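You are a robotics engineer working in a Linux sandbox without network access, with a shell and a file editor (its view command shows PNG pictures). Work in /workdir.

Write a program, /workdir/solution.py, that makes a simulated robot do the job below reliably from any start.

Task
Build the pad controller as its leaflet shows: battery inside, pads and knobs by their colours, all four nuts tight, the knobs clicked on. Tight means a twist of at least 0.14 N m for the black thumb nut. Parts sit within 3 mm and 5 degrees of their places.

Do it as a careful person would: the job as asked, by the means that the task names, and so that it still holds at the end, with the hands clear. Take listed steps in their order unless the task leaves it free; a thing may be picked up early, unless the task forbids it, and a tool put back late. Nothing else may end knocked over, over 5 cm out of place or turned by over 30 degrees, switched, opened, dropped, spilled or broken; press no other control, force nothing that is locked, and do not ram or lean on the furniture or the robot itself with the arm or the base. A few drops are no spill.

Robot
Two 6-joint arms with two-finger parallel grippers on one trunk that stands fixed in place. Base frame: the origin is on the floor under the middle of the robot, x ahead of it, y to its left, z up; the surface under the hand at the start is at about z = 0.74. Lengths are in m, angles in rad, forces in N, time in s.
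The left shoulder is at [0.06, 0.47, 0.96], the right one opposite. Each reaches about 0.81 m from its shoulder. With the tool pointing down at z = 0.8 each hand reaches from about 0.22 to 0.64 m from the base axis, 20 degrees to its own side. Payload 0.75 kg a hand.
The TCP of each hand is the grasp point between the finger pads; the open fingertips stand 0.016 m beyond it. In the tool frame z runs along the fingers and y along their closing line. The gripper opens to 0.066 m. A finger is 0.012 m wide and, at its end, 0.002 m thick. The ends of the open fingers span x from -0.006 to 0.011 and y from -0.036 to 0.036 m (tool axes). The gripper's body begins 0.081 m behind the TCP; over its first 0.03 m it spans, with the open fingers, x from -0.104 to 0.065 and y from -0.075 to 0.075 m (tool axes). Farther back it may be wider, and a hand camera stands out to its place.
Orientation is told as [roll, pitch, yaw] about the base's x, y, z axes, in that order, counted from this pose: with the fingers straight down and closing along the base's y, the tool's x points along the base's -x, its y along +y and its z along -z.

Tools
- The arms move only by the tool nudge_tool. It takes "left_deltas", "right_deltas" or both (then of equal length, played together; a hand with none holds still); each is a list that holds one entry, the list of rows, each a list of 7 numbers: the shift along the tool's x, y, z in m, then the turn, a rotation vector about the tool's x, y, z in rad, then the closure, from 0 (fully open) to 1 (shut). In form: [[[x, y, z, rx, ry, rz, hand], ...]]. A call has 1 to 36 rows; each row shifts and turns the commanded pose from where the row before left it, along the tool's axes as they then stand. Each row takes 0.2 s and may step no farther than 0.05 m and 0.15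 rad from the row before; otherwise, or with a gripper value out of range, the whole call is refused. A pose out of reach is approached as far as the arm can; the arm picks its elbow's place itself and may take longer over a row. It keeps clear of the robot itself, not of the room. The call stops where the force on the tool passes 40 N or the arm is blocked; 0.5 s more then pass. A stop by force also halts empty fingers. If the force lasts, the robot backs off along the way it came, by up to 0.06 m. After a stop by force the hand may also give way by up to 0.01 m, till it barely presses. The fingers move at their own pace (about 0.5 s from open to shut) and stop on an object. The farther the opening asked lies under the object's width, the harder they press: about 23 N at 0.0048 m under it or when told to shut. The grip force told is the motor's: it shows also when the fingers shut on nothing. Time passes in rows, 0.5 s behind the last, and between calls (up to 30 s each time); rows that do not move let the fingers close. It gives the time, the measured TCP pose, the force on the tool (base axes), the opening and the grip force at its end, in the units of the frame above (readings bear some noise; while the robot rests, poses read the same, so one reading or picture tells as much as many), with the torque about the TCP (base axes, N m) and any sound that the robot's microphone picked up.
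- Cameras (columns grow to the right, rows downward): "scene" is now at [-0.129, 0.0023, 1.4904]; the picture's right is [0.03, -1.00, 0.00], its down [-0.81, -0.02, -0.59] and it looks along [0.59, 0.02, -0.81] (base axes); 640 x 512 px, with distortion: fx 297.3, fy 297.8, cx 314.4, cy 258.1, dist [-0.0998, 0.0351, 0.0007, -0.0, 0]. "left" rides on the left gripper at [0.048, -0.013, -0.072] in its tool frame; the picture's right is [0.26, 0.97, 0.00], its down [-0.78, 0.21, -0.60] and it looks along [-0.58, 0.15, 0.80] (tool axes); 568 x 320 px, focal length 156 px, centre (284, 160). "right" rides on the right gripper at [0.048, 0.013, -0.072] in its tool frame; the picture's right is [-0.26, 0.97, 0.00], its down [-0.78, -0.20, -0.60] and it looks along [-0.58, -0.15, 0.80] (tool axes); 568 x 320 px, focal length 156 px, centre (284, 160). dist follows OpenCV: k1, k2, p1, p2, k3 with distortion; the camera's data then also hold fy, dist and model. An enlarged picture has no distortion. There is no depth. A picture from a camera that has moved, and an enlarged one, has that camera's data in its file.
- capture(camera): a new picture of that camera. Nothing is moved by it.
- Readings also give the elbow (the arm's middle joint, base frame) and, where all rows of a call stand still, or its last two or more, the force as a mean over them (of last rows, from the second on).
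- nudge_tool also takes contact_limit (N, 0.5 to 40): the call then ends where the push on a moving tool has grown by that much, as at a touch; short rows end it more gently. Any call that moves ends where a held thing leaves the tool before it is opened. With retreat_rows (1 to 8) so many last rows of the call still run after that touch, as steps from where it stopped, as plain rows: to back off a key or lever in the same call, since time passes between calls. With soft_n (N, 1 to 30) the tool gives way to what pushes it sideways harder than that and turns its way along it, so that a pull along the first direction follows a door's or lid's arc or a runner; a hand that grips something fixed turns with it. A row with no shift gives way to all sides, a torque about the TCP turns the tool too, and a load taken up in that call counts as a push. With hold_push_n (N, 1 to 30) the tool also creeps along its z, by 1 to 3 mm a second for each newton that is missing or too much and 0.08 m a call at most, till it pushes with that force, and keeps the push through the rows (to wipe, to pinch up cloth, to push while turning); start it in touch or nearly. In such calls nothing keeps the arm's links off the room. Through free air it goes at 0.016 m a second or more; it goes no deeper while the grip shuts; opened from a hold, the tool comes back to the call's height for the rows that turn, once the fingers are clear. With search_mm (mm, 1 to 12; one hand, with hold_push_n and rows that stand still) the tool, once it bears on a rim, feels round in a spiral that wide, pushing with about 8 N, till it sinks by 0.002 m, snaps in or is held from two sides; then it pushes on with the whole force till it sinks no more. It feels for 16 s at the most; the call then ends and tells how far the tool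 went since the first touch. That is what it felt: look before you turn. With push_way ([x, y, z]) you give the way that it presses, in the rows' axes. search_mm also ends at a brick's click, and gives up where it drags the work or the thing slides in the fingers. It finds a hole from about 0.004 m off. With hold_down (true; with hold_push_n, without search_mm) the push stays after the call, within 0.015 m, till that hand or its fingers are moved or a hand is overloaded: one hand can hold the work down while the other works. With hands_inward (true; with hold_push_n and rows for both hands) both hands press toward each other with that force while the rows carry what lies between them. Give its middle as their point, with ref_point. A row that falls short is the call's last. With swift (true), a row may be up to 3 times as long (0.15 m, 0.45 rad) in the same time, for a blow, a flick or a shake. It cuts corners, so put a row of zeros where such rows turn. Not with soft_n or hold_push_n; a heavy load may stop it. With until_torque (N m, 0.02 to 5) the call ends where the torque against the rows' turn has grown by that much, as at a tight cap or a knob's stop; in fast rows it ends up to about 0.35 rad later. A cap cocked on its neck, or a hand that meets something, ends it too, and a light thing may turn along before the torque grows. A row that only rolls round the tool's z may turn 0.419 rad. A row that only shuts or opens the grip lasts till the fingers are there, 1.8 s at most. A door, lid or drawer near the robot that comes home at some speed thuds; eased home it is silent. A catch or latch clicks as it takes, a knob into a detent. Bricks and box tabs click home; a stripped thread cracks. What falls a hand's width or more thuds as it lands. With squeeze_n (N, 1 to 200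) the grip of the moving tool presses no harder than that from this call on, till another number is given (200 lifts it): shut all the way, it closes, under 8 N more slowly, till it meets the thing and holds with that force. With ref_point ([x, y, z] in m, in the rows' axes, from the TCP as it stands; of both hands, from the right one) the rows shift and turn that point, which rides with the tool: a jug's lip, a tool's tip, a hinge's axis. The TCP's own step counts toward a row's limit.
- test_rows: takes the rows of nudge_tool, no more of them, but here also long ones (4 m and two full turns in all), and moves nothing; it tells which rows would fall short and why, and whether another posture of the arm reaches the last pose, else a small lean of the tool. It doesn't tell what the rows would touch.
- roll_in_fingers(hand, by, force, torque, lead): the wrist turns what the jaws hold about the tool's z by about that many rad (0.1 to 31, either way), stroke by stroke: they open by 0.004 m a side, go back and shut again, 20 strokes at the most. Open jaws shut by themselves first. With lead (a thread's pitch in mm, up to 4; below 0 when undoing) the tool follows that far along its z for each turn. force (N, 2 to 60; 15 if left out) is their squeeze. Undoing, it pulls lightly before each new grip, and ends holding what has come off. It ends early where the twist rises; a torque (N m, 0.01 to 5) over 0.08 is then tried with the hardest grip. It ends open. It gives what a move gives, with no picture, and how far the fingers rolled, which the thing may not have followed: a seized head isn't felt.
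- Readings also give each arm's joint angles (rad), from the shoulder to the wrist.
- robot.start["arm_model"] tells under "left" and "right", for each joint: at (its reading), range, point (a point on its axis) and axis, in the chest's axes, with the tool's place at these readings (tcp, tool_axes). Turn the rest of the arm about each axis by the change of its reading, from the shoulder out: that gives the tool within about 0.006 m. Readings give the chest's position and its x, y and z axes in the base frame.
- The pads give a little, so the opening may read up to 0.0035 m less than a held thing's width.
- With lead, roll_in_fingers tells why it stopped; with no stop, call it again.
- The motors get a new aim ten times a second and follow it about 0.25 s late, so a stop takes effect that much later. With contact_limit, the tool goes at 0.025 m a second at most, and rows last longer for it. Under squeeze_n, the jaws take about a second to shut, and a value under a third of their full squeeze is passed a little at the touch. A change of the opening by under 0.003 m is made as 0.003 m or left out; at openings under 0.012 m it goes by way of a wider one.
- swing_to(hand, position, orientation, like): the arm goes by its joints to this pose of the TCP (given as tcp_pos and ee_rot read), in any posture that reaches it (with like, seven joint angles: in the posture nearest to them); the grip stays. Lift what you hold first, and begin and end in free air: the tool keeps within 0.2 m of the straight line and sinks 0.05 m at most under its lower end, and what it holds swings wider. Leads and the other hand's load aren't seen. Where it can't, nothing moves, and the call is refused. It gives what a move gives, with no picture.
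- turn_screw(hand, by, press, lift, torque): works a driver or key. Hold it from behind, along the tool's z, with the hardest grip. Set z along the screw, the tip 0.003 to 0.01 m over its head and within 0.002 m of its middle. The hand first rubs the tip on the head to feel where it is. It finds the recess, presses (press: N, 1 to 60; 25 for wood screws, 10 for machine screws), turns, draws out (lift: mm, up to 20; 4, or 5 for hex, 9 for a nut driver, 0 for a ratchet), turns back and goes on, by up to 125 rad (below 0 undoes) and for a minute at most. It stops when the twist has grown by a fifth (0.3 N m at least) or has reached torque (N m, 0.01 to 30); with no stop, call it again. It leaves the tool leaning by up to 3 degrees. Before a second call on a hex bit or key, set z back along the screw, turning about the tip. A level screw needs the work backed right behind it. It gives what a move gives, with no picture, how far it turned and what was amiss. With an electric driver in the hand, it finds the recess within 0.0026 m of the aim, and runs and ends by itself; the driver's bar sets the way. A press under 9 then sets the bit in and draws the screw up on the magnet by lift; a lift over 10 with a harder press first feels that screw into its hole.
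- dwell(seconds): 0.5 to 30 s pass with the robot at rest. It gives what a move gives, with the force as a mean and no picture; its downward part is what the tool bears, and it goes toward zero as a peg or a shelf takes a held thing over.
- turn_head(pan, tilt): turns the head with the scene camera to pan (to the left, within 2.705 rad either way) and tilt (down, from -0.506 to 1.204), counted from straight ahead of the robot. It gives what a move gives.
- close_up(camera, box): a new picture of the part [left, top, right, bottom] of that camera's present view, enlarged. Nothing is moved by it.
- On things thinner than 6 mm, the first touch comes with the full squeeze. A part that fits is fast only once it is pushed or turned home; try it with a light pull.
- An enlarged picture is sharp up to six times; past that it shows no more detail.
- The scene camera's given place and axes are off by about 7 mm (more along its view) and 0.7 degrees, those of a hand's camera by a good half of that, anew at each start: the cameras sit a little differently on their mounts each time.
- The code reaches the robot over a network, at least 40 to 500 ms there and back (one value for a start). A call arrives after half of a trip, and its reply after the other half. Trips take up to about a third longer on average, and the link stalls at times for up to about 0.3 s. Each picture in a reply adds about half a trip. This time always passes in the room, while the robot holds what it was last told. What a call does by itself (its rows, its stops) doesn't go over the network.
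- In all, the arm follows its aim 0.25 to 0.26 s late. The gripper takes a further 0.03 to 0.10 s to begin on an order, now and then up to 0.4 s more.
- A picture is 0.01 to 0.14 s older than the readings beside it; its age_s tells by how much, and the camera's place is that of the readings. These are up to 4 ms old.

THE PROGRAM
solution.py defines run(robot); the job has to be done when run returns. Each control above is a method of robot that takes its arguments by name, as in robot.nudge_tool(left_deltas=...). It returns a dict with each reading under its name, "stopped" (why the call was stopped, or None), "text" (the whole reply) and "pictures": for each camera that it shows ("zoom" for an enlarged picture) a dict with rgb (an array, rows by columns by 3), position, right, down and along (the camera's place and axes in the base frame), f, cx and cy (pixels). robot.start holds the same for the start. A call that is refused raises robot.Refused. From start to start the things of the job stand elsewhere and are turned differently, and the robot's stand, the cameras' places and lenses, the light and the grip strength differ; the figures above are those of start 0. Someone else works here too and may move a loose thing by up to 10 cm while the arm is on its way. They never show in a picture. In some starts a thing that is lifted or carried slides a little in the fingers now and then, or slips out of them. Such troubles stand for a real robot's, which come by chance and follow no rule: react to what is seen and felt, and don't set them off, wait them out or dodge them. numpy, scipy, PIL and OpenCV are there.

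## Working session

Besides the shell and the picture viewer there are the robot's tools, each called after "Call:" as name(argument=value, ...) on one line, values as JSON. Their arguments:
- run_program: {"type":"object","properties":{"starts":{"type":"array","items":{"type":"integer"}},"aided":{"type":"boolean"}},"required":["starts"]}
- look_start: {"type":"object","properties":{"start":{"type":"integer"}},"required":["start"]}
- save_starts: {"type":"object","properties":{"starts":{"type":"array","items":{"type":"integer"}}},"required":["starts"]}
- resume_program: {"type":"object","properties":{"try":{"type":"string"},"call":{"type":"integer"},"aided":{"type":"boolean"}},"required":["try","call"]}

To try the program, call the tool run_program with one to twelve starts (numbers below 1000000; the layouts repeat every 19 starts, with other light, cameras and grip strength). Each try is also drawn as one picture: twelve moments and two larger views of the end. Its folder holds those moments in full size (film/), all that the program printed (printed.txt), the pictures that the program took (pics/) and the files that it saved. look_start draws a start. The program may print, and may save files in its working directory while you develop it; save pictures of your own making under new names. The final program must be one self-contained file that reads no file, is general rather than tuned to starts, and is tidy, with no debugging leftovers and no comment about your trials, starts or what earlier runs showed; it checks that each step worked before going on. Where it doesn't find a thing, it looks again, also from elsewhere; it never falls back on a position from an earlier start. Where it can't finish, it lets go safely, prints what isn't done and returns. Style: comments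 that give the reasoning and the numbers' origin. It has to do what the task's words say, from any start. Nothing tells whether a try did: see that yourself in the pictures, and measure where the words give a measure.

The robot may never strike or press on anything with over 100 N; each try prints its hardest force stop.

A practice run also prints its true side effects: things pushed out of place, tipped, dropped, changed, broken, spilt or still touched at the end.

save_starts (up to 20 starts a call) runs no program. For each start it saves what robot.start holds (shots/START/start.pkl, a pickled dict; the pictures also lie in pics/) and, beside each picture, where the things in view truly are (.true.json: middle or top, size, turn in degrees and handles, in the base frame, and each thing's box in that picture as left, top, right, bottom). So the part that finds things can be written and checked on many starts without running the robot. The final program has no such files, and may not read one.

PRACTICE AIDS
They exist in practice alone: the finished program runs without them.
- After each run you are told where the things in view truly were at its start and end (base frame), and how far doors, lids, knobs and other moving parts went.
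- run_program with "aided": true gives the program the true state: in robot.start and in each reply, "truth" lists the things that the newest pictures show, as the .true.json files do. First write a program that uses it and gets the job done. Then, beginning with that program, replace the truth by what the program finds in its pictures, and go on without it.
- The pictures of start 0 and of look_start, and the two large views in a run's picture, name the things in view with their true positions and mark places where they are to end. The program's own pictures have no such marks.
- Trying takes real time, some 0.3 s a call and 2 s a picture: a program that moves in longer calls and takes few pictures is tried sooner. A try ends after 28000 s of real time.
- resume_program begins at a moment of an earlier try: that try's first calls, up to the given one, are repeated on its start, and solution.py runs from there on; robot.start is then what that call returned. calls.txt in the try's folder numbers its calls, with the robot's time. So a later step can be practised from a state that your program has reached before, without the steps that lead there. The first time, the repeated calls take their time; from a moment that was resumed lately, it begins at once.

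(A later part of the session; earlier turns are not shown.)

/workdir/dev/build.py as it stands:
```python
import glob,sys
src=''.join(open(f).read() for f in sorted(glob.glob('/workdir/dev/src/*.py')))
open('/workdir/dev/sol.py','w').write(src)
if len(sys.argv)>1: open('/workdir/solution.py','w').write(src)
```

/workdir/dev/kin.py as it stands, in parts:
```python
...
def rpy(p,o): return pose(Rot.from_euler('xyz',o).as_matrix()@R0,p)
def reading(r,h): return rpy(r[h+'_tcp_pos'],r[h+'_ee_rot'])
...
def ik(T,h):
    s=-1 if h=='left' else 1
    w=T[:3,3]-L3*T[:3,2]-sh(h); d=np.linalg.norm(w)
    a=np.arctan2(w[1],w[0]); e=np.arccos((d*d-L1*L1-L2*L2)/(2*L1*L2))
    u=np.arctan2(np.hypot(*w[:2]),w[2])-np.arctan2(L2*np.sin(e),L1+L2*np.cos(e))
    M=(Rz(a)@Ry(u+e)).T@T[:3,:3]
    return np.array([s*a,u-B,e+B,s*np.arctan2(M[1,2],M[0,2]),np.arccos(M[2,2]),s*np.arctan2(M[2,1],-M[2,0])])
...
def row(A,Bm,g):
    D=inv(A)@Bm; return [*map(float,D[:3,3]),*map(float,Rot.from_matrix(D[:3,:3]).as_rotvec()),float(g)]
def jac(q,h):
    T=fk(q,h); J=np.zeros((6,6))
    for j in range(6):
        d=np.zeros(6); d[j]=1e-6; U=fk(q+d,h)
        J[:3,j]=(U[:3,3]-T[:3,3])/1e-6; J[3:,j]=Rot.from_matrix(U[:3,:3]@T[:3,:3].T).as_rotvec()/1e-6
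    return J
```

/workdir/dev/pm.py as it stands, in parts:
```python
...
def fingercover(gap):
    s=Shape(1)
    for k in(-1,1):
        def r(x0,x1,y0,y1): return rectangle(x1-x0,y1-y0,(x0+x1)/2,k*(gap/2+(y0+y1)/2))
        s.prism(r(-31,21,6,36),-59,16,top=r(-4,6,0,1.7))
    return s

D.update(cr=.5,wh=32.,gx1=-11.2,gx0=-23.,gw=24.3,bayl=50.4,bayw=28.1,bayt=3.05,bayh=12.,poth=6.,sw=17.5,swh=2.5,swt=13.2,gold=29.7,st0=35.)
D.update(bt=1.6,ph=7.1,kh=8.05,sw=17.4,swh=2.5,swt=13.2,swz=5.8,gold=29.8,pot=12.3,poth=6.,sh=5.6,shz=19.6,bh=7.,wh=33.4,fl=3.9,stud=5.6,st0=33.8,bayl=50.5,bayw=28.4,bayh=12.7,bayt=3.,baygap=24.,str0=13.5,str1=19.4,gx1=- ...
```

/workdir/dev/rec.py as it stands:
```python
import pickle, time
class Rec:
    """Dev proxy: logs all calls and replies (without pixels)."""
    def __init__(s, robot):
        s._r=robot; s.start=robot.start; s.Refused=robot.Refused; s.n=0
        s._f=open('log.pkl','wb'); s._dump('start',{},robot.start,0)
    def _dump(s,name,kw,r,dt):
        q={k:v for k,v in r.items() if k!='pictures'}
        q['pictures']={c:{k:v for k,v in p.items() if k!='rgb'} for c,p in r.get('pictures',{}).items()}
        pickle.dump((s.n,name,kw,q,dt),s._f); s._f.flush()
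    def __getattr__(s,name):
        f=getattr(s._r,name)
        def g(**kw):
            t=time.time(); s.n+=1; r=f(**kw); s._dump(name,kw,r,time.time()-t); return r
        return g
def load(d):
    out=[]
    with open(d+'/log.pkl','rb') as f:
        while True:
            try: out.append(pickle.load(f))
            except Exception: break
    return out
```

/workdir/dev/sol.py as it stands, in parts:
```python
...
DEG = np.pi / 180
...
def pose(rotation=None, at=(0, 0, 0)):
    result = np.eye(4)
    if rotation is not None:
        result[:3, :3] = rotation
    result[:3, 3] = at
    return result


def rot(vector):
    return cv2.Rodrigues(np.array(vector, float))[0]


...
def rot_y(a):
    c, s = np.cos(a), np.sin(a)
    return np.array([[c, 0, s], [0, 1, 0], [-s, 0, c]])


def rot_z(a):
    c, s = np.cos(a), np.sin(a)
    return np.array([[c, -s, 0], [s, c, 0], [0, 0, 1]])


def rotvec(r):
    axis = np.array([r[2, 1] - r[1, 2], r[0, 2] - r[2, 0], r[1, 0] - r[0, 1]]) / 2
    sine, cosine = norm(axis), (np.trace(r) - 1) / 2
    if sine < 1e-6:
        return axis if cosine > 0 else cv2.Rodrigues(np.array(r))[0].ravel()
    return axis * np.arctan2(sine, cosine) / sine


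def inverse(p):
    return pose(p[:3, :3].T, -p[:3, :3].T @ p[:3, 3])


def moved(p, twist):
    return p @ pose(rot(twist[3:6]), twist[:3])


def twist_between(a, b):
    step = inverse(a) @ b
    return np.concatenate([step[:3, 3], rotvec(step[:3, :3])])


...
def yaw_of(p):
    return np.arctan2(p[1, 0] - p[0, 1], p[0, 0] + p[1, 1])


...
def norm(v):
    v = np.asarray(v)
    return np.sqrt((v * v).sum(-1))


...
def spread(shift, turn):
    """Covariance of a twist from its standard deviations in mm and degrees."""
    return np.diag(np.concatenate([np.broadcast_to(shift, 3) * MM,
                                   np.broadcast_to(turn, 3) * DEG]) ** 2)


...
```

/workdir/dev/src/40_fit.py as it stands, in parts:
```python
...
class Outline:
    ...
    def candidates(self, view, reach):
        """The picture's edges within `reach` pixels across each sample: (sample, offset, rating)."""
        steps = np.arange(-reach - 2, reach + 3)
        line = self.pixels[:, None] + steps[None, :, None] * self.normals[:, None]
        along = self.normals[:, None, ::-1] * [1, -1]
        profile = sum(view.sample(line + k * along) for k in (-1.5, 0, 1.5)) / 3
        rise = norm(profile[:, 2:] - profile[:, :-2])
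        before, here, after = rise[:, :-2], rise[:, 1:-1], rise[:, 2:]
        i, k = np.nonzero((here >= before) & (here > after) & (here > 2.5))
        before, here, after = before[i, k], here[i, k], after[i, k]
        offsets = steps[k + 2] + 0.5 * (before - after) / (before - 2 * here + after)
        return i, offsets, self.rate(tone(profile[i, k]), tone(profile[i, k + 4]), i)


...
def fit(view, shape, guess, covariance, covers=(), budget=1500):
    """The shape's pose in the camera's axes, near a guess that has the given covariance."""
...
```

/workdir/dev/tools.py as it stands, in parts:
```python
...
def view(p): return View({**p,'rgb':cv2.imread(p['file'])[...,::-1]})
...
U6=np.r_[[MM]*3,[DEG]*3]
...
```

View /tmp/a.png

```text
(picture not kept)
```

```bash
cd /workdir; python3 - <<'E'
f='dev/src/40_fit.py'; s=open(f).read()
s=s.replace("""        light = (profile + 10) ** GAMMA
        rise = norm(light[:, 2:] - light[:, :-2])
""","""        rise = norm(profile[:, 2:] - profile[:, :-2])
""").replace("(here > 0.025 * GAMMA * norm(light[:, 2:-2])))","(here > 2.5))").replace("GAMMA = 1.0\n","")
open(f,'w').write(s)
open('dev/pm.py','a').write("D.update(bt=1.6,ph=7.1,kh=8.05,sw=17.4,swh=2.5,swt=13.2,swz=5.8,gold=29.8,pot=12.3,poth=6.,sh=5.6,shz=19.6,bh=7.,wh=33.4,fl=3.9,stud=5.6,st0=33.8,bayl=50.5,bayw=28.4,bayh=12.7,bayt=3.,baygap=24.,str0=13.5,str1=19.4,gx1=-11.2,gx0=-23.,gw=24.2,wall=2.8,post=13.8,posth=24.6,stz=48.3)\n")
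E
python3 dev/build.py
cat > /tmp/t3.py <<'E'
import sys; sys.path.insert(0,'/workdir/dev')
from tools import *
import pm,pickle,kin
S={k:getattr(pm,k)(pm.D) for k in('case','board','plate')}
SF=pickle.load(open('/tmp/scene_fits.pkl','rb')); MO=pickle.load(open('/tmp/mounts.pkl','rb')); HF=pickle.load(open('/tmp/hand_fits.pkl','rb'))
out={}
for (s,h),res in HF.items():
    p,at,W=SF[s,'plate']; at=fit(view(p),S['plate'],at,spread(3,1)).at; C=W@inverse(at)
    Ws={'plate':W}
    for k in('case','board'):
        p,a,W=SF[s,k]; Ws[k]=C@fit(view(p),S[k],a if k=='board' else inverse(C)@W,spread(3,1)).at
    if h=='right': print(s,'case z, tilt vs plate',round((Ws['case'][2,3]-.74)*1e3,1),rotvec(Ws['case'][:3,:3]@rot_z(-yaw_of(Ws['case'])))[:2]/DEG)
    o=[]
    for k,p,r,T,at,Wo,su in res:
        F=fit(view(p),S[k],at,spread(3,1.5),[(pm.fingercover(66),MO[s,h][1],1e-3)])
        o.append((k,T,F.at,Ws[k],F.information,F.support,r))
    out[s,h]=o
pickle.dump(out,open('/tmp/hf2.pkl','wb'))
E
python3 /tmp/t3.py; cat > /tmp/t4.py <<'E'
import sys; sys.path.insert(0,'/workdir/dev')
from tools import *
import pickle,kin
from scipy.optimize import least_squares
MO=pickle.load(open('/tmp/mounts.pkl','rb')); HF=pickle.load(open('/tmp/hf2.pkl','rb'))
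def fk(q,h,x):
    s=-1 if h=='left' else 1
    T=kin.fk(q,h); d=rot_z(s*q[0])[:,0]; tz=T[:3,2]@d
    g2=np.sin(q[1]+q[2])+.25*tz; g1=np.sin(q[1]+kin.B)+.6*g2
    q=q+x[:6]+np.array([0,x[6]*(g1-1.2),x[7]*(g2-.9),0,x[8]*tz,0])
    A=rot_z(s*q[0]); F=A@rot_y(q[1]+q[2]); R=F@rot_z(s*q[3])@rot_y(q[4])@rot_z(s*q[5])
    return pose(at=kin.sh(h)+x[9:12])@pose(rot([*x[12:14],0]))@pose(R,(kin.L1+x[14])*(A@rot_y(q[1]+kin.B))[:,2]+(kin.L2+x[15])*F[:,2]+kin.L3*R[:,2])
for name,sd in (('offsets',np.r_[[3*DEG]*6,[1e-6]*3,[.002]*3,[.003]*2,[1e-6]*2]),('base',np.r_[[3*DEG]*6,[1e-6]*3,[.02]*3,[.003]*2,[1e-6]*2]),('links',np.r_[[3*DEG]*6,[1e-6]*3,[.002]*3,[.003]*2,[.01]*2]),('sag',np.r_[[3*DEG]*6,[.03]*3,[.002]*3,[.003]*2,[1e-6]*2]),('all',np.r_[[3*DEG]*6,[.03]*3,[.005]*3,[.003]*2,[.003]*2])):
  sd=np.r_[sd,[.002]*3,[.4*DEG]*3]; RR=[];XX=[]
  for (s,h),o in HF.items():
    m1=MO[s,h][1]@pose(at=(-.004,0,0)); o=[a for a in o if a[5]>.65]
    Q=[kin.ik(a[1],h) for a in o]
    def err(x): return np.array([twist_between(moved(fk(q,h,x),x[16:22]),a[3]@inverse(a[2])@m1) for q,a in zip(Q,o)])
    x=least_squares(lambda y:np.r_[(err(y*sd)/U6/[.5,.5,.5,.2,.2,.2]).ravel(),y],np.zeros(22),loss='soft_l1',max_nfev=8).x*sd
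    e=err(x)/U6; RR.append(e); XX.append(x)
    if name=='all': print(s,h,np.round(x[:9]/DEG,1),np.round(x[[9,10,11,14,15,16,17,18]]*1e3,1),np.sqrt((e**2).mean(0)))
  print(name,np.sqrt((np.vstack(RR)**2).mean(0)),np.median(abs(np.vstack(RR)),0))
print(np.mean(XX,0)*1e3,np.std(XX,0)*1e3)
E
time python3 /tmp/t4.py
```

```text
19 case z, tilt vs plate 2.0 [ 0.06 -0.22]
20 case z, tilt vs plate 3.6 [-0.02  0.16]
21 case z, tilt vs plate 1.7 [-0.02  0.  ]
22 case z, tilt vs plate 1.0 [ 0.01 -0.1 ]
23 case z, tilt vs plate 2.7 [0.04 0.01]
24 case z, tilt vs plate 1.3 [ 0.04 -0.02]
26 case z, tilt vs plate 2.2 [ 0.05 -0.19]
30 case z, tilt vs plate 1.4 [ 0.   -0.02]
32 case z, tilt vs plate 1.0 [ 0.02 -0.02]
34 case z, tilt vs plate 3.9 [ 0.15 -0.08]
offsets [1.47 1.24 0.96 0.24 0.2  0.79] [0.46 0.32 0.28 0.1  0.1  0.08]
base [1.11 0.76 0.81 0.23 0.24 0.4 ] [0.42 0.25 0.24 0.09 0.1  0.05]
links [1.23 0.62 0.88 0.19 0.19 0.71] [0.29 0.27 0.22 0.08 0.09 0.08]
sag [1.32 0.97 0.79 0.24 0.2  0.79] [0.37 0.32 0.2  0.1  0.1  0.08]
19 left [-1.  -0.5  0.7  2.9 -1.   1.8  0.3  0.  -0.2] [-2.  -0.  -0.3 -0.5 -0.6 -0.4 -0.2  0. ] [0.67 0.38 0.37 0.12 0.1  0.15]
19 right [-0.1  0.3 -0.3  0.6 -1.  -1.  -0.1  0.6 -0.2] [-3.3 -0.9 -0.8 -0.  -0.8 -1.4  0.4 -0.6] [0.12 0.12 0.13 0.08 0.07 0.07]
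20 left [-0.6 -0.1 -0.1  1.6  1.7 -1.   0.1 -0.2  0.3] [ 4.3  2.8  0.8  1.3  0.9 -1.6  0.  -0. ] [0.66 0.5  0.3  0.17 0.17 0.06]
20 right [-0.3  0.5 -0.3  1.2  1.   2.  -0.7  0.2  0.1] [ 3.9 -1.6  2.1  0.5 -1.  -1.1 -0.   0.1] [0.32 0.18 0.23 0.11 0.15 0.05]
21 left [ 0.2  0.4 -0.4  0.5 -4.5  0.4  0.4  0.2 -0.2] [-11.2   3.    0.2  -1.9  -0.8  -1.4  -0.3  -1.8] [1.06 0.89 1.04 0.23 0.13 0.03]
21 right [-0.5 -0.6  1.  -0.  -0.8 -1.8  0.1 -0.1 -0.2] [-1.2  5.4 -1.1  0.6  0.1 -1.8 -0.1  0.1] [0.22 0.54 0.22 0.11 0.12 0.09]
22 left [-0.8  0.3 -0.4  2.  -0.6  2.3 -0.2  0.   0.1] [ 0.5  0.5 -0.2 -0.1  0.2 -1.   0.   0. ] [0.66 0.33 0.27 0.1  0.2  0.05]
22 right [-1.  -0.4  0.3  3.4 -1.3  2.1  0.1 -0.  -0.2] [-1.7 -0.8 -0.3 -0.5 -0.6 -0.3 -0.  -0.1] [2.15 0.6  0.31 0.13 0.08 0.1 ]
23 right [ 0.7 -0.4  0.7 -1.5 -2.1  0.6  0.3  0.1 -0.2] [-3.9  0.2 -0.9 -0.6 -0.7 -1.6  0.4 -0. ] [2.7  1.19 2.71 0.38 0.42 0.12]
24 left [-0.3  0.8 -0.9 -1.5  2.5  1.5 -0.3 -0.1 -0.1] [ 3.5 -2.1  0.2  0.6  0.7 -0.8 -0.   0.3] [1.37 0.49 0.51 0.27 0.15 0.08]
24 right [-0.1 -0.4  0.3  1.7 -1.9 -3.3  0.2 -0.1 -0.4] [-1.8 -1.5 -0.7 -0.8 -1.  -0.9  0.   0.1] [0.8  0.77 0.24 0.15 0.15 0.09]
26 left [ 0.6 -0.3  0.5 -2.   0.1 -2.4  0.7  0.2 -0.1] [-0.9 -1.1 -0.   0.1 -0.2 -0.8 -0.2  0. ] [0.69 0.7  0.82 0.26 0.13 0.07]
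26 right [ 0.3  0.   0.1 -0.   0.2 -0.8 -0.1 -0.  -0. ] [-0.  -0.3 -0.  -0.  -0.  -0.   0.   0. ] [1.45 0.77 0.45 0.19 0.23 3.79]
30 left [-1.3 -0.6  0.8  3.2 -0.  -0.9  0.4  0.  -0.2] [-0.2 -0.  -0.9  0.1  0.2 -1.1 -0.7  0.1] [0.18 0.13 0.19 0.14 0.08 0.04]
30 right [-1.  -0.1 -0.2  3.1 -0.4 -3.4  0.   0.   0.1] [-2.8 -1.7 -1.6  0.3 -0.5 -1.   0.7 -0. ] [0.28 0.13 0.2  0.11 0.18 0.08]
32 right [ 0.1 -0.6  0.8 -0.3 -2.5  1.9  0.5  0.  -0.6] [-4.1  1.  -0.9 -0.5 -0.7 -1.9  0.3  0. ] [0.91 1.02 0.44 0.13 0.13 0.09]
34 left [-0.5 -0.1 -0.4  1.   0.5  0.6  0.4  0.1 -0.1] [ 0.1  0.4  0.4  0.1 -0.1 -0.5  0.  -0. ] [1.03 0.43 0.57 0.19 0.14 0.11]
34 right [-0.4  0.1 -0.1  0.9  0.5 -1.9 -0.5 -0.9  0.1] [ 0.3  0.3 -0.3  0.6  0.  -1.3  0.1  0.2] [0.21 0.14 0.19 0.08 0.09 0.03]
all [1.08 0.61 0.78 0.18 0.17 0.91] [0.32 0.25 0.21 0.07 0.08 0.05]
[-5.86 -1.64  2.41 16.   -9.15 -3.25  1.54 -0.02 -1.78 -1.13  0.21 -0.24  0.01 -0.07 -0.04 -0.28 -1.06  0.02 -0.09 -0.04 -0.27 -0.13] [ 9.53  7.16  9.01 28.03 27.73 32.14  6.04  4.83  3.58  3.42  1.87  0.83  0.47  0.55  0.68  0.55  0.51  0.3   0.45  1.26  0.84  0.53]
real	0m20.620s
user	0m20.432s
sys	0m0.133s
```

```bash
cd /workdir
cat > solution.py <<'E'
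import numpy as np, pickle, os, sys, time
sys.path.insert(0,'/workdir/dev')
from rec import Rec
from kin import *
def run(robot):
    robot=Rec(robot); C={}; log=[]
    rng=np.random.default_rng(0)
    def sw(h,p):
        r=robot.swing_to(hand=h,position=p,orientation=[0,0,0]); C[h]=rpy(p,[0,0,0]); log.append(('swing',dict(C),r)); return r
    def go(tag,Ts,n,g=0,**kw):
        for h,T in Ts.items():
            a,b=ik(C[h],h),ik(T,h); rows=[]
            for k in range(1,n+1):
                U=fk(a+(b-a)*k/n,h); rows.append(row(C[h],U,g)); C[h]=U
            kw[h+'_deltas']=[rows]
        r=robot.nudge_tool(**kw); log.append((tag,dict(C),r)); return r
    for x in (0.38,0.50,0.61):
        sw('left',[x,0.40,0.90]); sw('right',[x,-0.36,0.86])
        q0={h:ik(C[h],h) for h in C}; d=np.zeros(6)
        for i in range(24):
            if i%4==0: sg=-np.sign(d+rng.normal(0,1e-3,6)); d=d+sg*np.array([15,50,25,15,15,15])*1e-3
            else: d=d+sg*rng.uniform(0.3,5,6)*1e-3
            go('free',{h:fk(q0[h]+d,h) for h in C},3 if i%8==0 else 1)
    for p in ([0.40,0.50],[0.365,0.06]):
        sw('left',p+[0.88]); r=go('down',{'left':rpy(p+[0.785],[0,0,0])},6,1)
        z=0.785
        for i in range(22):
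            z-=0.005; r=go('press',{'left':rpy(p+[z],[0,0,0])},1,1)
            if r['left_contact_force'][2]>28 or r['stopped']: break
        go('up',{'left':rpy(p+[0.80],[0,0,0])},6,1)
        go('limit',{'left':rpy(p+[0.72],[0,0,0])},10,1,contact_limit=10)
        go('still',{'left':C['left']},1,1)
        go('up',{'left':pose(p=[0,0,.05])@C['left']},6,1)
        sw('left',p+[0.80]); go('down',{'left':rpy(p+[0.765],[0,0,0])},6,1)
        go('hold',{'left':C['left']},15,1,hold_push_n=20)
        go('still',{'left':C['left']},1,1)
        go('up',{'left':pose(p=[0,0,.08])@C['left']},6,1)
        sw('left',p+[0.90])
    pickle.dump(log,open('exp.pkl','wb'))
E
```

```text
(no output)
```

Call:
run_program(starts=[0,19], aided=true)

```text
start 0: the program ran to its end; ended at 123 s after 118 calls; force stops 0; side effects: none; picture: runs/008_start0/film.png
truly, at the start (base frame, m): pad controller case middle [0.54, -0.005, 0.765], turned -90.0 degrees; block battery middle [0.42, 0.005, 0.748], turned 113.0 degrees; green circuit board middle [0.477, 0.258, 0.768], turned 37.0 degrees; yellow drum pad middle [0.422, 0.118, 0.747], turned 8.0 degrees; green drum pad middle [0.318, 0.308, 0.747], turned -93.0 degrees; blue drum pad middle [0.287, 0.108, 0.747], turned -78.0 degrees; red drum pad middle [0.314, 0.25, 0.747], turned 108.0 degrees; green drum pad middle [0.35, 0.114, 0.747], turned 85.0 degrees; white face plate middle [0.574, -0.271, 0.759], turned -91.0 degrees; black thumb nut middle [0.393, -0.054, 0.747], turned 16.0 degrees; black thumb nut middle [0.381, -0.11, 0.747], turned 36.0 degrees; black thumb nut middle [0.359, -0.188, 0.747], turned -59.0 degrees; black thumb nut middle [0.457, -0.303, 0.747], turned 77.0 degrees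; small orange knob middle [0.321, 0.018, 0.748], turned 103.0 degrees; small black knob middle [0.397, -0.24, 0.748], turned -150.0 degrees; small purple knob middle [0.286, -0.158, 0.748], turned 51.0 degrees
truly, at the end (base frame, m): pad controller case middle [0.54, -0.005, 0.765], turned -90.0 degrees; block battery middle [0.42, 0.005, 0.748], turned 113.0 degrees; green circuit board middle [0.477, 0.258, 0.768], turned 37.0 degrees; yellow drum pad middle [0.422, 0.118, 0.747], turned 8.0 degrees; green drum pad middle [0.318, 0.308, 0.747], turned -93.0 degrees; blue drum pad middle [0.287, 0.108, 0.747], turned -78.0 degrees; red drum pad middle [0.314, 0.25, 0.747], turned 108.0 degrees; green drum pad middle [0.35, 0.114, 0.747], turned 85.0 degrees; white face plate middle [0.574, -0.271, 0.759], turned -91.0 degrees; black thumb nut middle [0.393, -0.054, 0.747], turned 16.0 degrees; black thumb nut middle [0.381, -0.11, 0.747], turned 36.0 degrees; black thumb nut middle [0.359, -0.188, 0.747], turned -59.0 degrees; black thumb nut middle [0.457, -0.303, 0.747], turned 77.0 degrees; small orange knob middle [0.321, 0.018, 0.748], turned 103.0 degrees; small black knob middle [0.397, -0.24, 0.748], turned -150.0 degrees; small purple knob middle [0.286, -0.158, 0.748], turned 51.0 degrees

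start 19: the program ran to its end; ended at 126 s after 119 calls; force stops 3, the hardest at 47 N; side effects: none; picture: runs/008_start19/film.png
truly, at the start (base frame, m): pad controller case middle [0.54, -0.005, 0.765], turned -90.0 degrees; block battery middle [0.42, 0.005, 0.748], turned 113.0 degrees; green circuit board middle [0.477, 0.258, 0.768], turned 37.0 degrees; yellow drum pad middle [0.422, 0.118, 0.747], turned 8.0 degrees; green drum pad middle [0.317, 0.308, 0.747], turned -93.0 degrees; blue drum pad middle [0.287, 0.108, 0.747], turned -78.0 degrees; red drum pad middle [0.314, 0.25, 0.747], turned 108.0 degrees; green drum pad middle [0.35, 0.114, 0.747], turned 85.0 degrees; white face plate middle [0.574, -0.271, 0.759], turned -91.0 degrees; black thumb nut middle [0.393, -0.054, 0.747], turned 16.0 degrees; black thumb nut middle [0.382, -0.11, 0.747], turned 36.0 degrees; black thumb nut middle [0.36, -0.188, 0.747], turned -59.0 degrees; black thumb nut middle [0.457, -0.303, 0.747], turned 77.0 degrees; small orange knob middle [0.321, 0.018, 0.748], turned 103.0 degrees; small black knob middle [0.397, -0.24, 0.748], turned -150.0 degrees; small purple knob middle [0.286, -0.157, 0.748], turned 51.0 degrees
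truly, at the end (base frame, m): pad controller case middle [0.54, -0.005, 0.765], turned -90.0 degrees; block battery middle [0.42, 0.005, 0.748], turned 113.0 degrees; green circuit board middle [0.477, 0.258, 0.768], turned 37.0 degrees; yellow drum pad middle [0.422, 0.118, 0.747], turned 8.0 degrees; green drum pad middle [0.317, 0.308, 0.747], turned -93.0 degrees; blue drum pad middle [0.287, 0.108, 0.747], turned -78.0 degrees; red drum pad middle [0.314, 0.25, 0.747], turned 108.0 degrees; green drum pad middle [0.35, 0.114, 0.747], turned 85.0 degrees; white face plate middle [0.574, -0.271, 0.759], turned -91.0 degrees; black thumb nut middle [0.393, -0.054, 0.747], turned 16.0 degrees; black thumb nut middle [0.382, -0.11, 0.747], turned 36.0 degrees; black thumb nut middle [0.36, -0.188, 0.747], turned -59.0 degrees; black thumb nut middle [0.457, -0.303, 0.747], turned 77.0 degrees; small orange knob middle [0.321, 0.018, 0.748], turned 103.0 degrees; small black knob middle [0.397, -0.24, 0.748], turned -150.0 degrees; small purple knob middle [0.286, -0.157, 0.748], turned 51.0 degrees
```

```bash
cd /workdir; cat > /tmp/t.py <<'E'
import sys,pickle,glob; sys.path.insert(0,'/workdir/dev')
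from kin import *
np.set_printoptions(precision=1,suppress=True,linewidth=200)
for d in sorted(glob.glob('runs/008_*')):
    L=pickle.load(open(d+'/exp.pkl','rb'))
    F=[l for l in L if l[0]=='free']
    for h in('left','right'):
        for b in range(3):
            qc=np.array([ik(l[1][h],h) for l in F[24*b:24*b+24]]); q=np.array([ik(reading(l[2],h),h) for l in F[24*b:24*b+24]])
            sg=np.sign(np.diff(qc,axis=0)); e=(q-qc)[1:]*1e3
            up=np.array([e[sg[:,j]>0,j].mean() for j in range(6)]); dn=np.array([e[sg[:,j]<0,j].mean() for j in range(6)])
            print(h,b,q[0,1:3].round(2).tolist(),'sag',(up+dn)/2,'fr',(dn-up)/2,'sd',(e-np.where(sg>0,up,dn)).std(0))
    if d.endswith('t0'):
      print(np.c_[np.diff(qc,axis=0)*1e3,np.diff(q,axis=0)*1e3,e][3:15])
      k=0
      for t,C,r in L:
        k+=1
        if t not in('free','swing') and (t!='press' or k%2):
            q=ik(reading(r,'left'),'left'); tau=jac(q,'left').T@np.r_[r['left_contact_force'],r['left_torque']]
            print(t,r['time'],round(C['left'][2,3],3),r['left_tcp_pos'],r['left_contact_force'],(q-ik(C['left'],'left'))*1e3,tau[[0,1,2,4]],r['stopped'] or '')
E
python3 /tmp/t.py
```

```text
left 0 [0.09, 2.07] sag [ 0.7 13.6  5.4  0.   0.6 -0.3] fr [2.5 9.7 6.9 2.4 2.8 2.1] sd [1.9 2.2 2.5 2.3 3.1 2.6]
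left 1 [0.37, 1.6] sag [ 0.1 17.   7.8 -0.9  0.3  0.6] fr [ 3.3 13.2  6.8  2.4  4.   2.8] sd [1.4 1.7 2.2 2.5 2.5 3.4]
left 2 [0.85, 0.9] sag [-0.5 23.1  8.9 -0.4 -0.5 -0.8] fr [ 3.  16.7  4.1  1.6  1.2  2.9] sd [1.5 3.1 5.1 2.2 3.9 2.1]
right 0 [0.2, 2.09] sag [-0.1 14.1  7.3 -0.3 -2.4 -0.4] fr [ 1.9 10.4  7.1  4.3  3.8  1. ] sd [1.3 2.1 2.4 2.8 3.  2.9]
right 1 [0.45, 1.62] sag [-0.3 18.7  7.3 -0.9  0.2  0.1] fr [ 2.6 12.8  6.3  2.7  3.9  2.5] sd [1.5 2.  2.9 2.5 3.2 2. ]
right 2 [0.91, 0.92] sag [-0.2 23.8  7.5  0.2  1.  -0.4] fr [ 2.6 17.   5.7  2.6  1.9  3. ] sd [1.3 2.7 5.6 1.9 5.2 2.4]
[[ 15.  -50.  -25.  -15.   15.  -15.    9.3 -16.5 -14.   -9.6  14.1  -7.2  -3.8  36.3  21.3   4.2  -7.    3.2]
 [  3.   -2.6  -4.5  -0.7   3.6  -1.8   1.9   0.4  -8.   -1.9   9.   -1.7  -4.9  39.3  17.8   3.   -1.6   3.3]
 [  1.1  -3.5  -2.   -1.9   4.7  -1.2   0.4  -0.6  -5.6   0.2   7.2  -0.5  -5.6  42.1  14.2   5.    0.9   4.1]
 [  2.7  -0.4  -1.1  -4.5   4.   -2.9   5.5  -0.2  -7.6  -5.6   7.9  -5.4  -2.8  42.4   7.7   3.9   4.7   1.5]
 [ 15.  -50.   25.  -15.  -15.  -15.   16.7 -50.1  15.8 -19.7 -14.  -14.4  -1.1  42.3  -1.5  -0.8   5.7   2.1]
 [  3.2  -0.6   1.5  -3.   -2.2  -5.    0.   -0.2  -0.3  -0.    0.5  -2.   -4.2  42.7  -3.2   2.2   8.3   5.1]
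 [  4.6  -1.    3.1  -3.6  -0.9  -1.8   6.9  -3.7   5.4  -5.4  -2.8  -4.1  -2.   40.   -0.9   0.3   6.5   2.7]
 [  3.7  -4.5   1.9  -1.4  -4.2  -3.    3.9  -8.2   9.7  -1.  -12.5   1.3  -1.8  36.3   6.9   0.7  -1.9   7.1]
 [-15.   50.  -25.   15.   15.   15.  -12.2  20.  -13.8  12.8  11.9   3.2   1.    6.3  18.1  -1.5  -5.   -4.8]
 [ -4.9   0.8  -2.4   2.2   1.4   3.8  -3.5   4.7 -10.2   2.6   8.2   2.    2.4  10.2  10.3  -1.    1.8  -6.6]
 [ -3.3   3.7  -0.7   2.    2.7   2.3  -1.6  -0.5   2.3   0.1  -1.8   3.4   4.1   6.   13.3  -2.9  -2.8  -5.5]
 [ -0.5   1.2  -4.7   1.1   4.3   4.2  -3.5   1.9  -2.6   2.9   4.2   5.    1.1   6.7  15.4  -1.1  -2.8  -4.7]]
down 73.9 0.785 [0.3996, 0.4999, 0.7844] [2.0, 0.6, 1.6] [-0.8  2.2 -0.7  2.8  1.7 -3. ] [-0.1 -0.8 -1.1 -0.3] 
press 74.7 0.78 [0.3998, 0.5001, 0.7789] [0.2, 0.2, 2.5] [-1.4  3.6 -0.7  3.  -0.7 -3.8] [-0.  -0.8 -0.4  0.1] 
press 76.3 0.77 [0.3989, 0.4997, 0.7691] [1.7, -0.5, 2.1] [-0.5  1.2  2.8  3.2 -1.9 -3.1] [ 0.2 -0.9 -0.9 -0.2] 
press 77.8 0.76 [0.3988, 0.4999, 0.7585] [0.7, -0.8, 2.4] [-1.   3.3  2.3  3.2 -2.4 -1.7] [ 0.3 -0.8 -0.5  0. ] 
press 79.4 0.75 [0.3992, 0.5002, 0.7556] [-10.7, -1.3, 28.1] [ -2.  -18.    3.5   3.7  14.8  -3.1] [ 0.1 -7.   0.7  2.5] 
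up 81.1 0.8 [0.3925, 0.4993, 0.7892] [0.2, -0.2, -3.6] [-1.2 26.7  9.5  3.4 -4.8 -3.8] [ 0.1  1.   0.4 -0.2] 
limit 83.8 0.72 [0.3971, 0.4999, 0.7559] [-2.2, 0.8, 4.6] [  -0.8 -108.1    7.3    0.9  117.9    0.5] [-0.4 -1.3  0.1  0.3] stopped in row 7 (left hand): the force on the tool changed by as much as was asked; the commanded pose now lies on the row's line, as far along as the tool got
still 84.6 0.72 [0.3971, 0.4999, 0.756] [-4.3, 0.1, 2.6] [  -0.8 -108.4    7.3    0.9  118.2    0.5] [-0.2 -0.1  1.4  0.7] 
up 86.3 0.77 [0.395, 0.4995, 0.7986] [0.0, -1.0, -3.3] [ -1.1 -75.4 -14.5   3.1 123.3  -2.3] [ 0.3  1.   0.5 -0.2] 
down 88.9 0.765 [0.3994, 0.5, 0.7647] [1.6, 0.3, 1.9] [-1.1  1.7 -1.7  2.7  5.1 -1.3] [-0.1 -0.9 -0.9 -0.2] 
hold 92.5 0.765 [0.3994, 0.5, 0.7558] [-7.1, -1.2, 22.3] [ -1.1  27.4  -0.9   3.  -22.3  -1.7] [ 0.2 -5.9 -0.1  1.7] 
still 93.3 0.765 [0.3994, 0.5, 0.7558] [-6.2, -1.4, 23.1] [ -1.1  27.4  -0.9   3.  -22.3  -1.7] [ 0.3 -6.4 -0.7  1.5] 
up 95.0 0.845 [0.3927, 0.4991, 0.8214] [-1.0, -0.8, -3.1] [ -0.5  55.   22.8   2.9 -44.5  -2.4] [0.2 1.  0.9 0. ] 
down 99.8 0.785 [0.3627, 0.0615, 0.7823] [0.6, -0.4, 1.6] [ 1.8  4.   2.6  0.3  4.8 -0.4] [-0.1 -0.8 -0.6 -0. ] 
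press 101.3 0.775 [0.363, 0.0617, 0.7718] [1.5, -0.6, 1.1] [ 1.1  5.2  2.2  0.3  4.  -1.1] [-0.4 -0.7 -0.6 -0.1] 
press 102.9 0.765 [0.3625, 0.062, 0.7613] [0.3, 0.2, 3.0] [ 1.3  6.4  1.7  0.8  6.  -1.1] [-0.2 -1.3 -0.6  0.2] 
press 104.4 0.755 [0.3628, 0.0619, 0.7541] [-1.6, 2.6, 10.2] [ 1.1  0.1  3.4  0.3  7.9 -1. ] [-0.1 -4.4 -1.2  0.8] 
press 106.0 0.745 [0.363, 0.0618, 0.754] [-8.4, 12.0, 25.2] [  0.5 -20.2   5.3   1.7  24.7  -2.5] [-0.2 -9.5 -0.5  3.3] 
up 108.5 0.8 [0.3591, 0.0667, 0.7796] [0.5, -2.0, -2.4] [ 0.8 34.4 11.4  2.  -4.7 -0.7] [ 0.4  0.7 -0.2 -0.5] 
limit 111.2 0.72 [0.362, 0.0632, 0.7544] [-1.1, 2.9, 0.7] [  0.3 -72.1  10.3   2.   83.   -0.9] [-0.4  0.1  0.8  0.5] stopped in row 7 (left hand): the force on the tool changed by as much as was asked; the commanded pose now lies on the row's line, as far along as the tool got
still 111.9 0.72 [0.362, 0.0632, 0.7544] [-2.5, 3.0, -0.5] [  0.5 -71.7   9.3   1.3  84.3  -0.3] [0.2 0.9 1.4 0.6] 
up 113.7 0.77 [0.3598, 0.0656, 0.7922] [0.3, -1.4, -3.5] [  1.  -36.  -13.9   1.8  94.6  -0.3] [ 0.3  1.4  0.3 -0.4] 
down 116.3 0.765 [0.3627, 0.0622, 0.7613] [-0.8, 0.9, 0.6] [ 0.3  5.3  3.9  2.2  3.3 -0.9] [0.1 0.1 0.4 0.4] 
hold 119.9 0.765 [0.3633, 0.0619, 0.7542] [-6.8, 7.8, 21.3] [ -0.1  19.4   3.5   1.7 -13.1  -1.1] [ 0.4 -8.4 -1.2  2.4] 
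still 120.7 0.765 [0.3633, 0.0619, 0.7542] [-6.1, 9.6, 21.6] [ -0.1  19.4   3.5   1.7 -13.1  -1.1] [-0.4 -8.4 -1.   2.5] 
up 122.4 0.845 [0.3591, 0.0668, 0.8061] [0.8, -1.1, -2.9] [  0.7  59.8  31.3   1.8 -46.3  -0.6] [ 0.   1.1  0.1 -0.4] 
left 0 [0.09, 2.08] sag [-0.  14.1  6.3 -1.  -0.5 -0.8] fr [2.7 9.9 7.3 2.5 2.8 1.2] sd [1.7 2.2 2.9 2.9 2.9 2.6]
left 1 [0.37, 1.61] sag [-0.6 16.5  8.7 -0.  -0.9  0.6] fr [ 2.9 13.7  7.7  0.9  3.5  3.1] sd [1.3 2.2 3.5 1.6 3.  2.6]
left 2 [0.85, 0.9] sag [-0.3 21.   9.2 -0.6  0.1 -0.6] fr [ 2.4 16.   9.   1.4  5.   3.4] sd [1.4 4.5 6.2 2.4 5.2 2.4]
right 0 [0.2, 2.08] sag [-1.4 13.9  6.8 -0.4 -1.1 -0.7] fr [ 1.5 11.1  7.7  3.5  4.7  2.1] sd [1.5 2.5 3.4 2.5 2.9 2.9]
right 1 [0.45, 1.61] sag [-0.9 18.7  6.3 -1.2  0.1 -0.4] fr [ 2.7 14.3  7.9  2.7  2.4  2.6] sd [1.7 2.2 3.  2.  2.9 3.3]
right 2 [0.91, 0.93] sag [-0.6 25.4  4.1 -1.1  3.4 -0.8] fr [ 4.2 17.   6.9  3.8  3.1  1.2] sd [2.4 2.6 5.  2.3 3.3 2.4]
```

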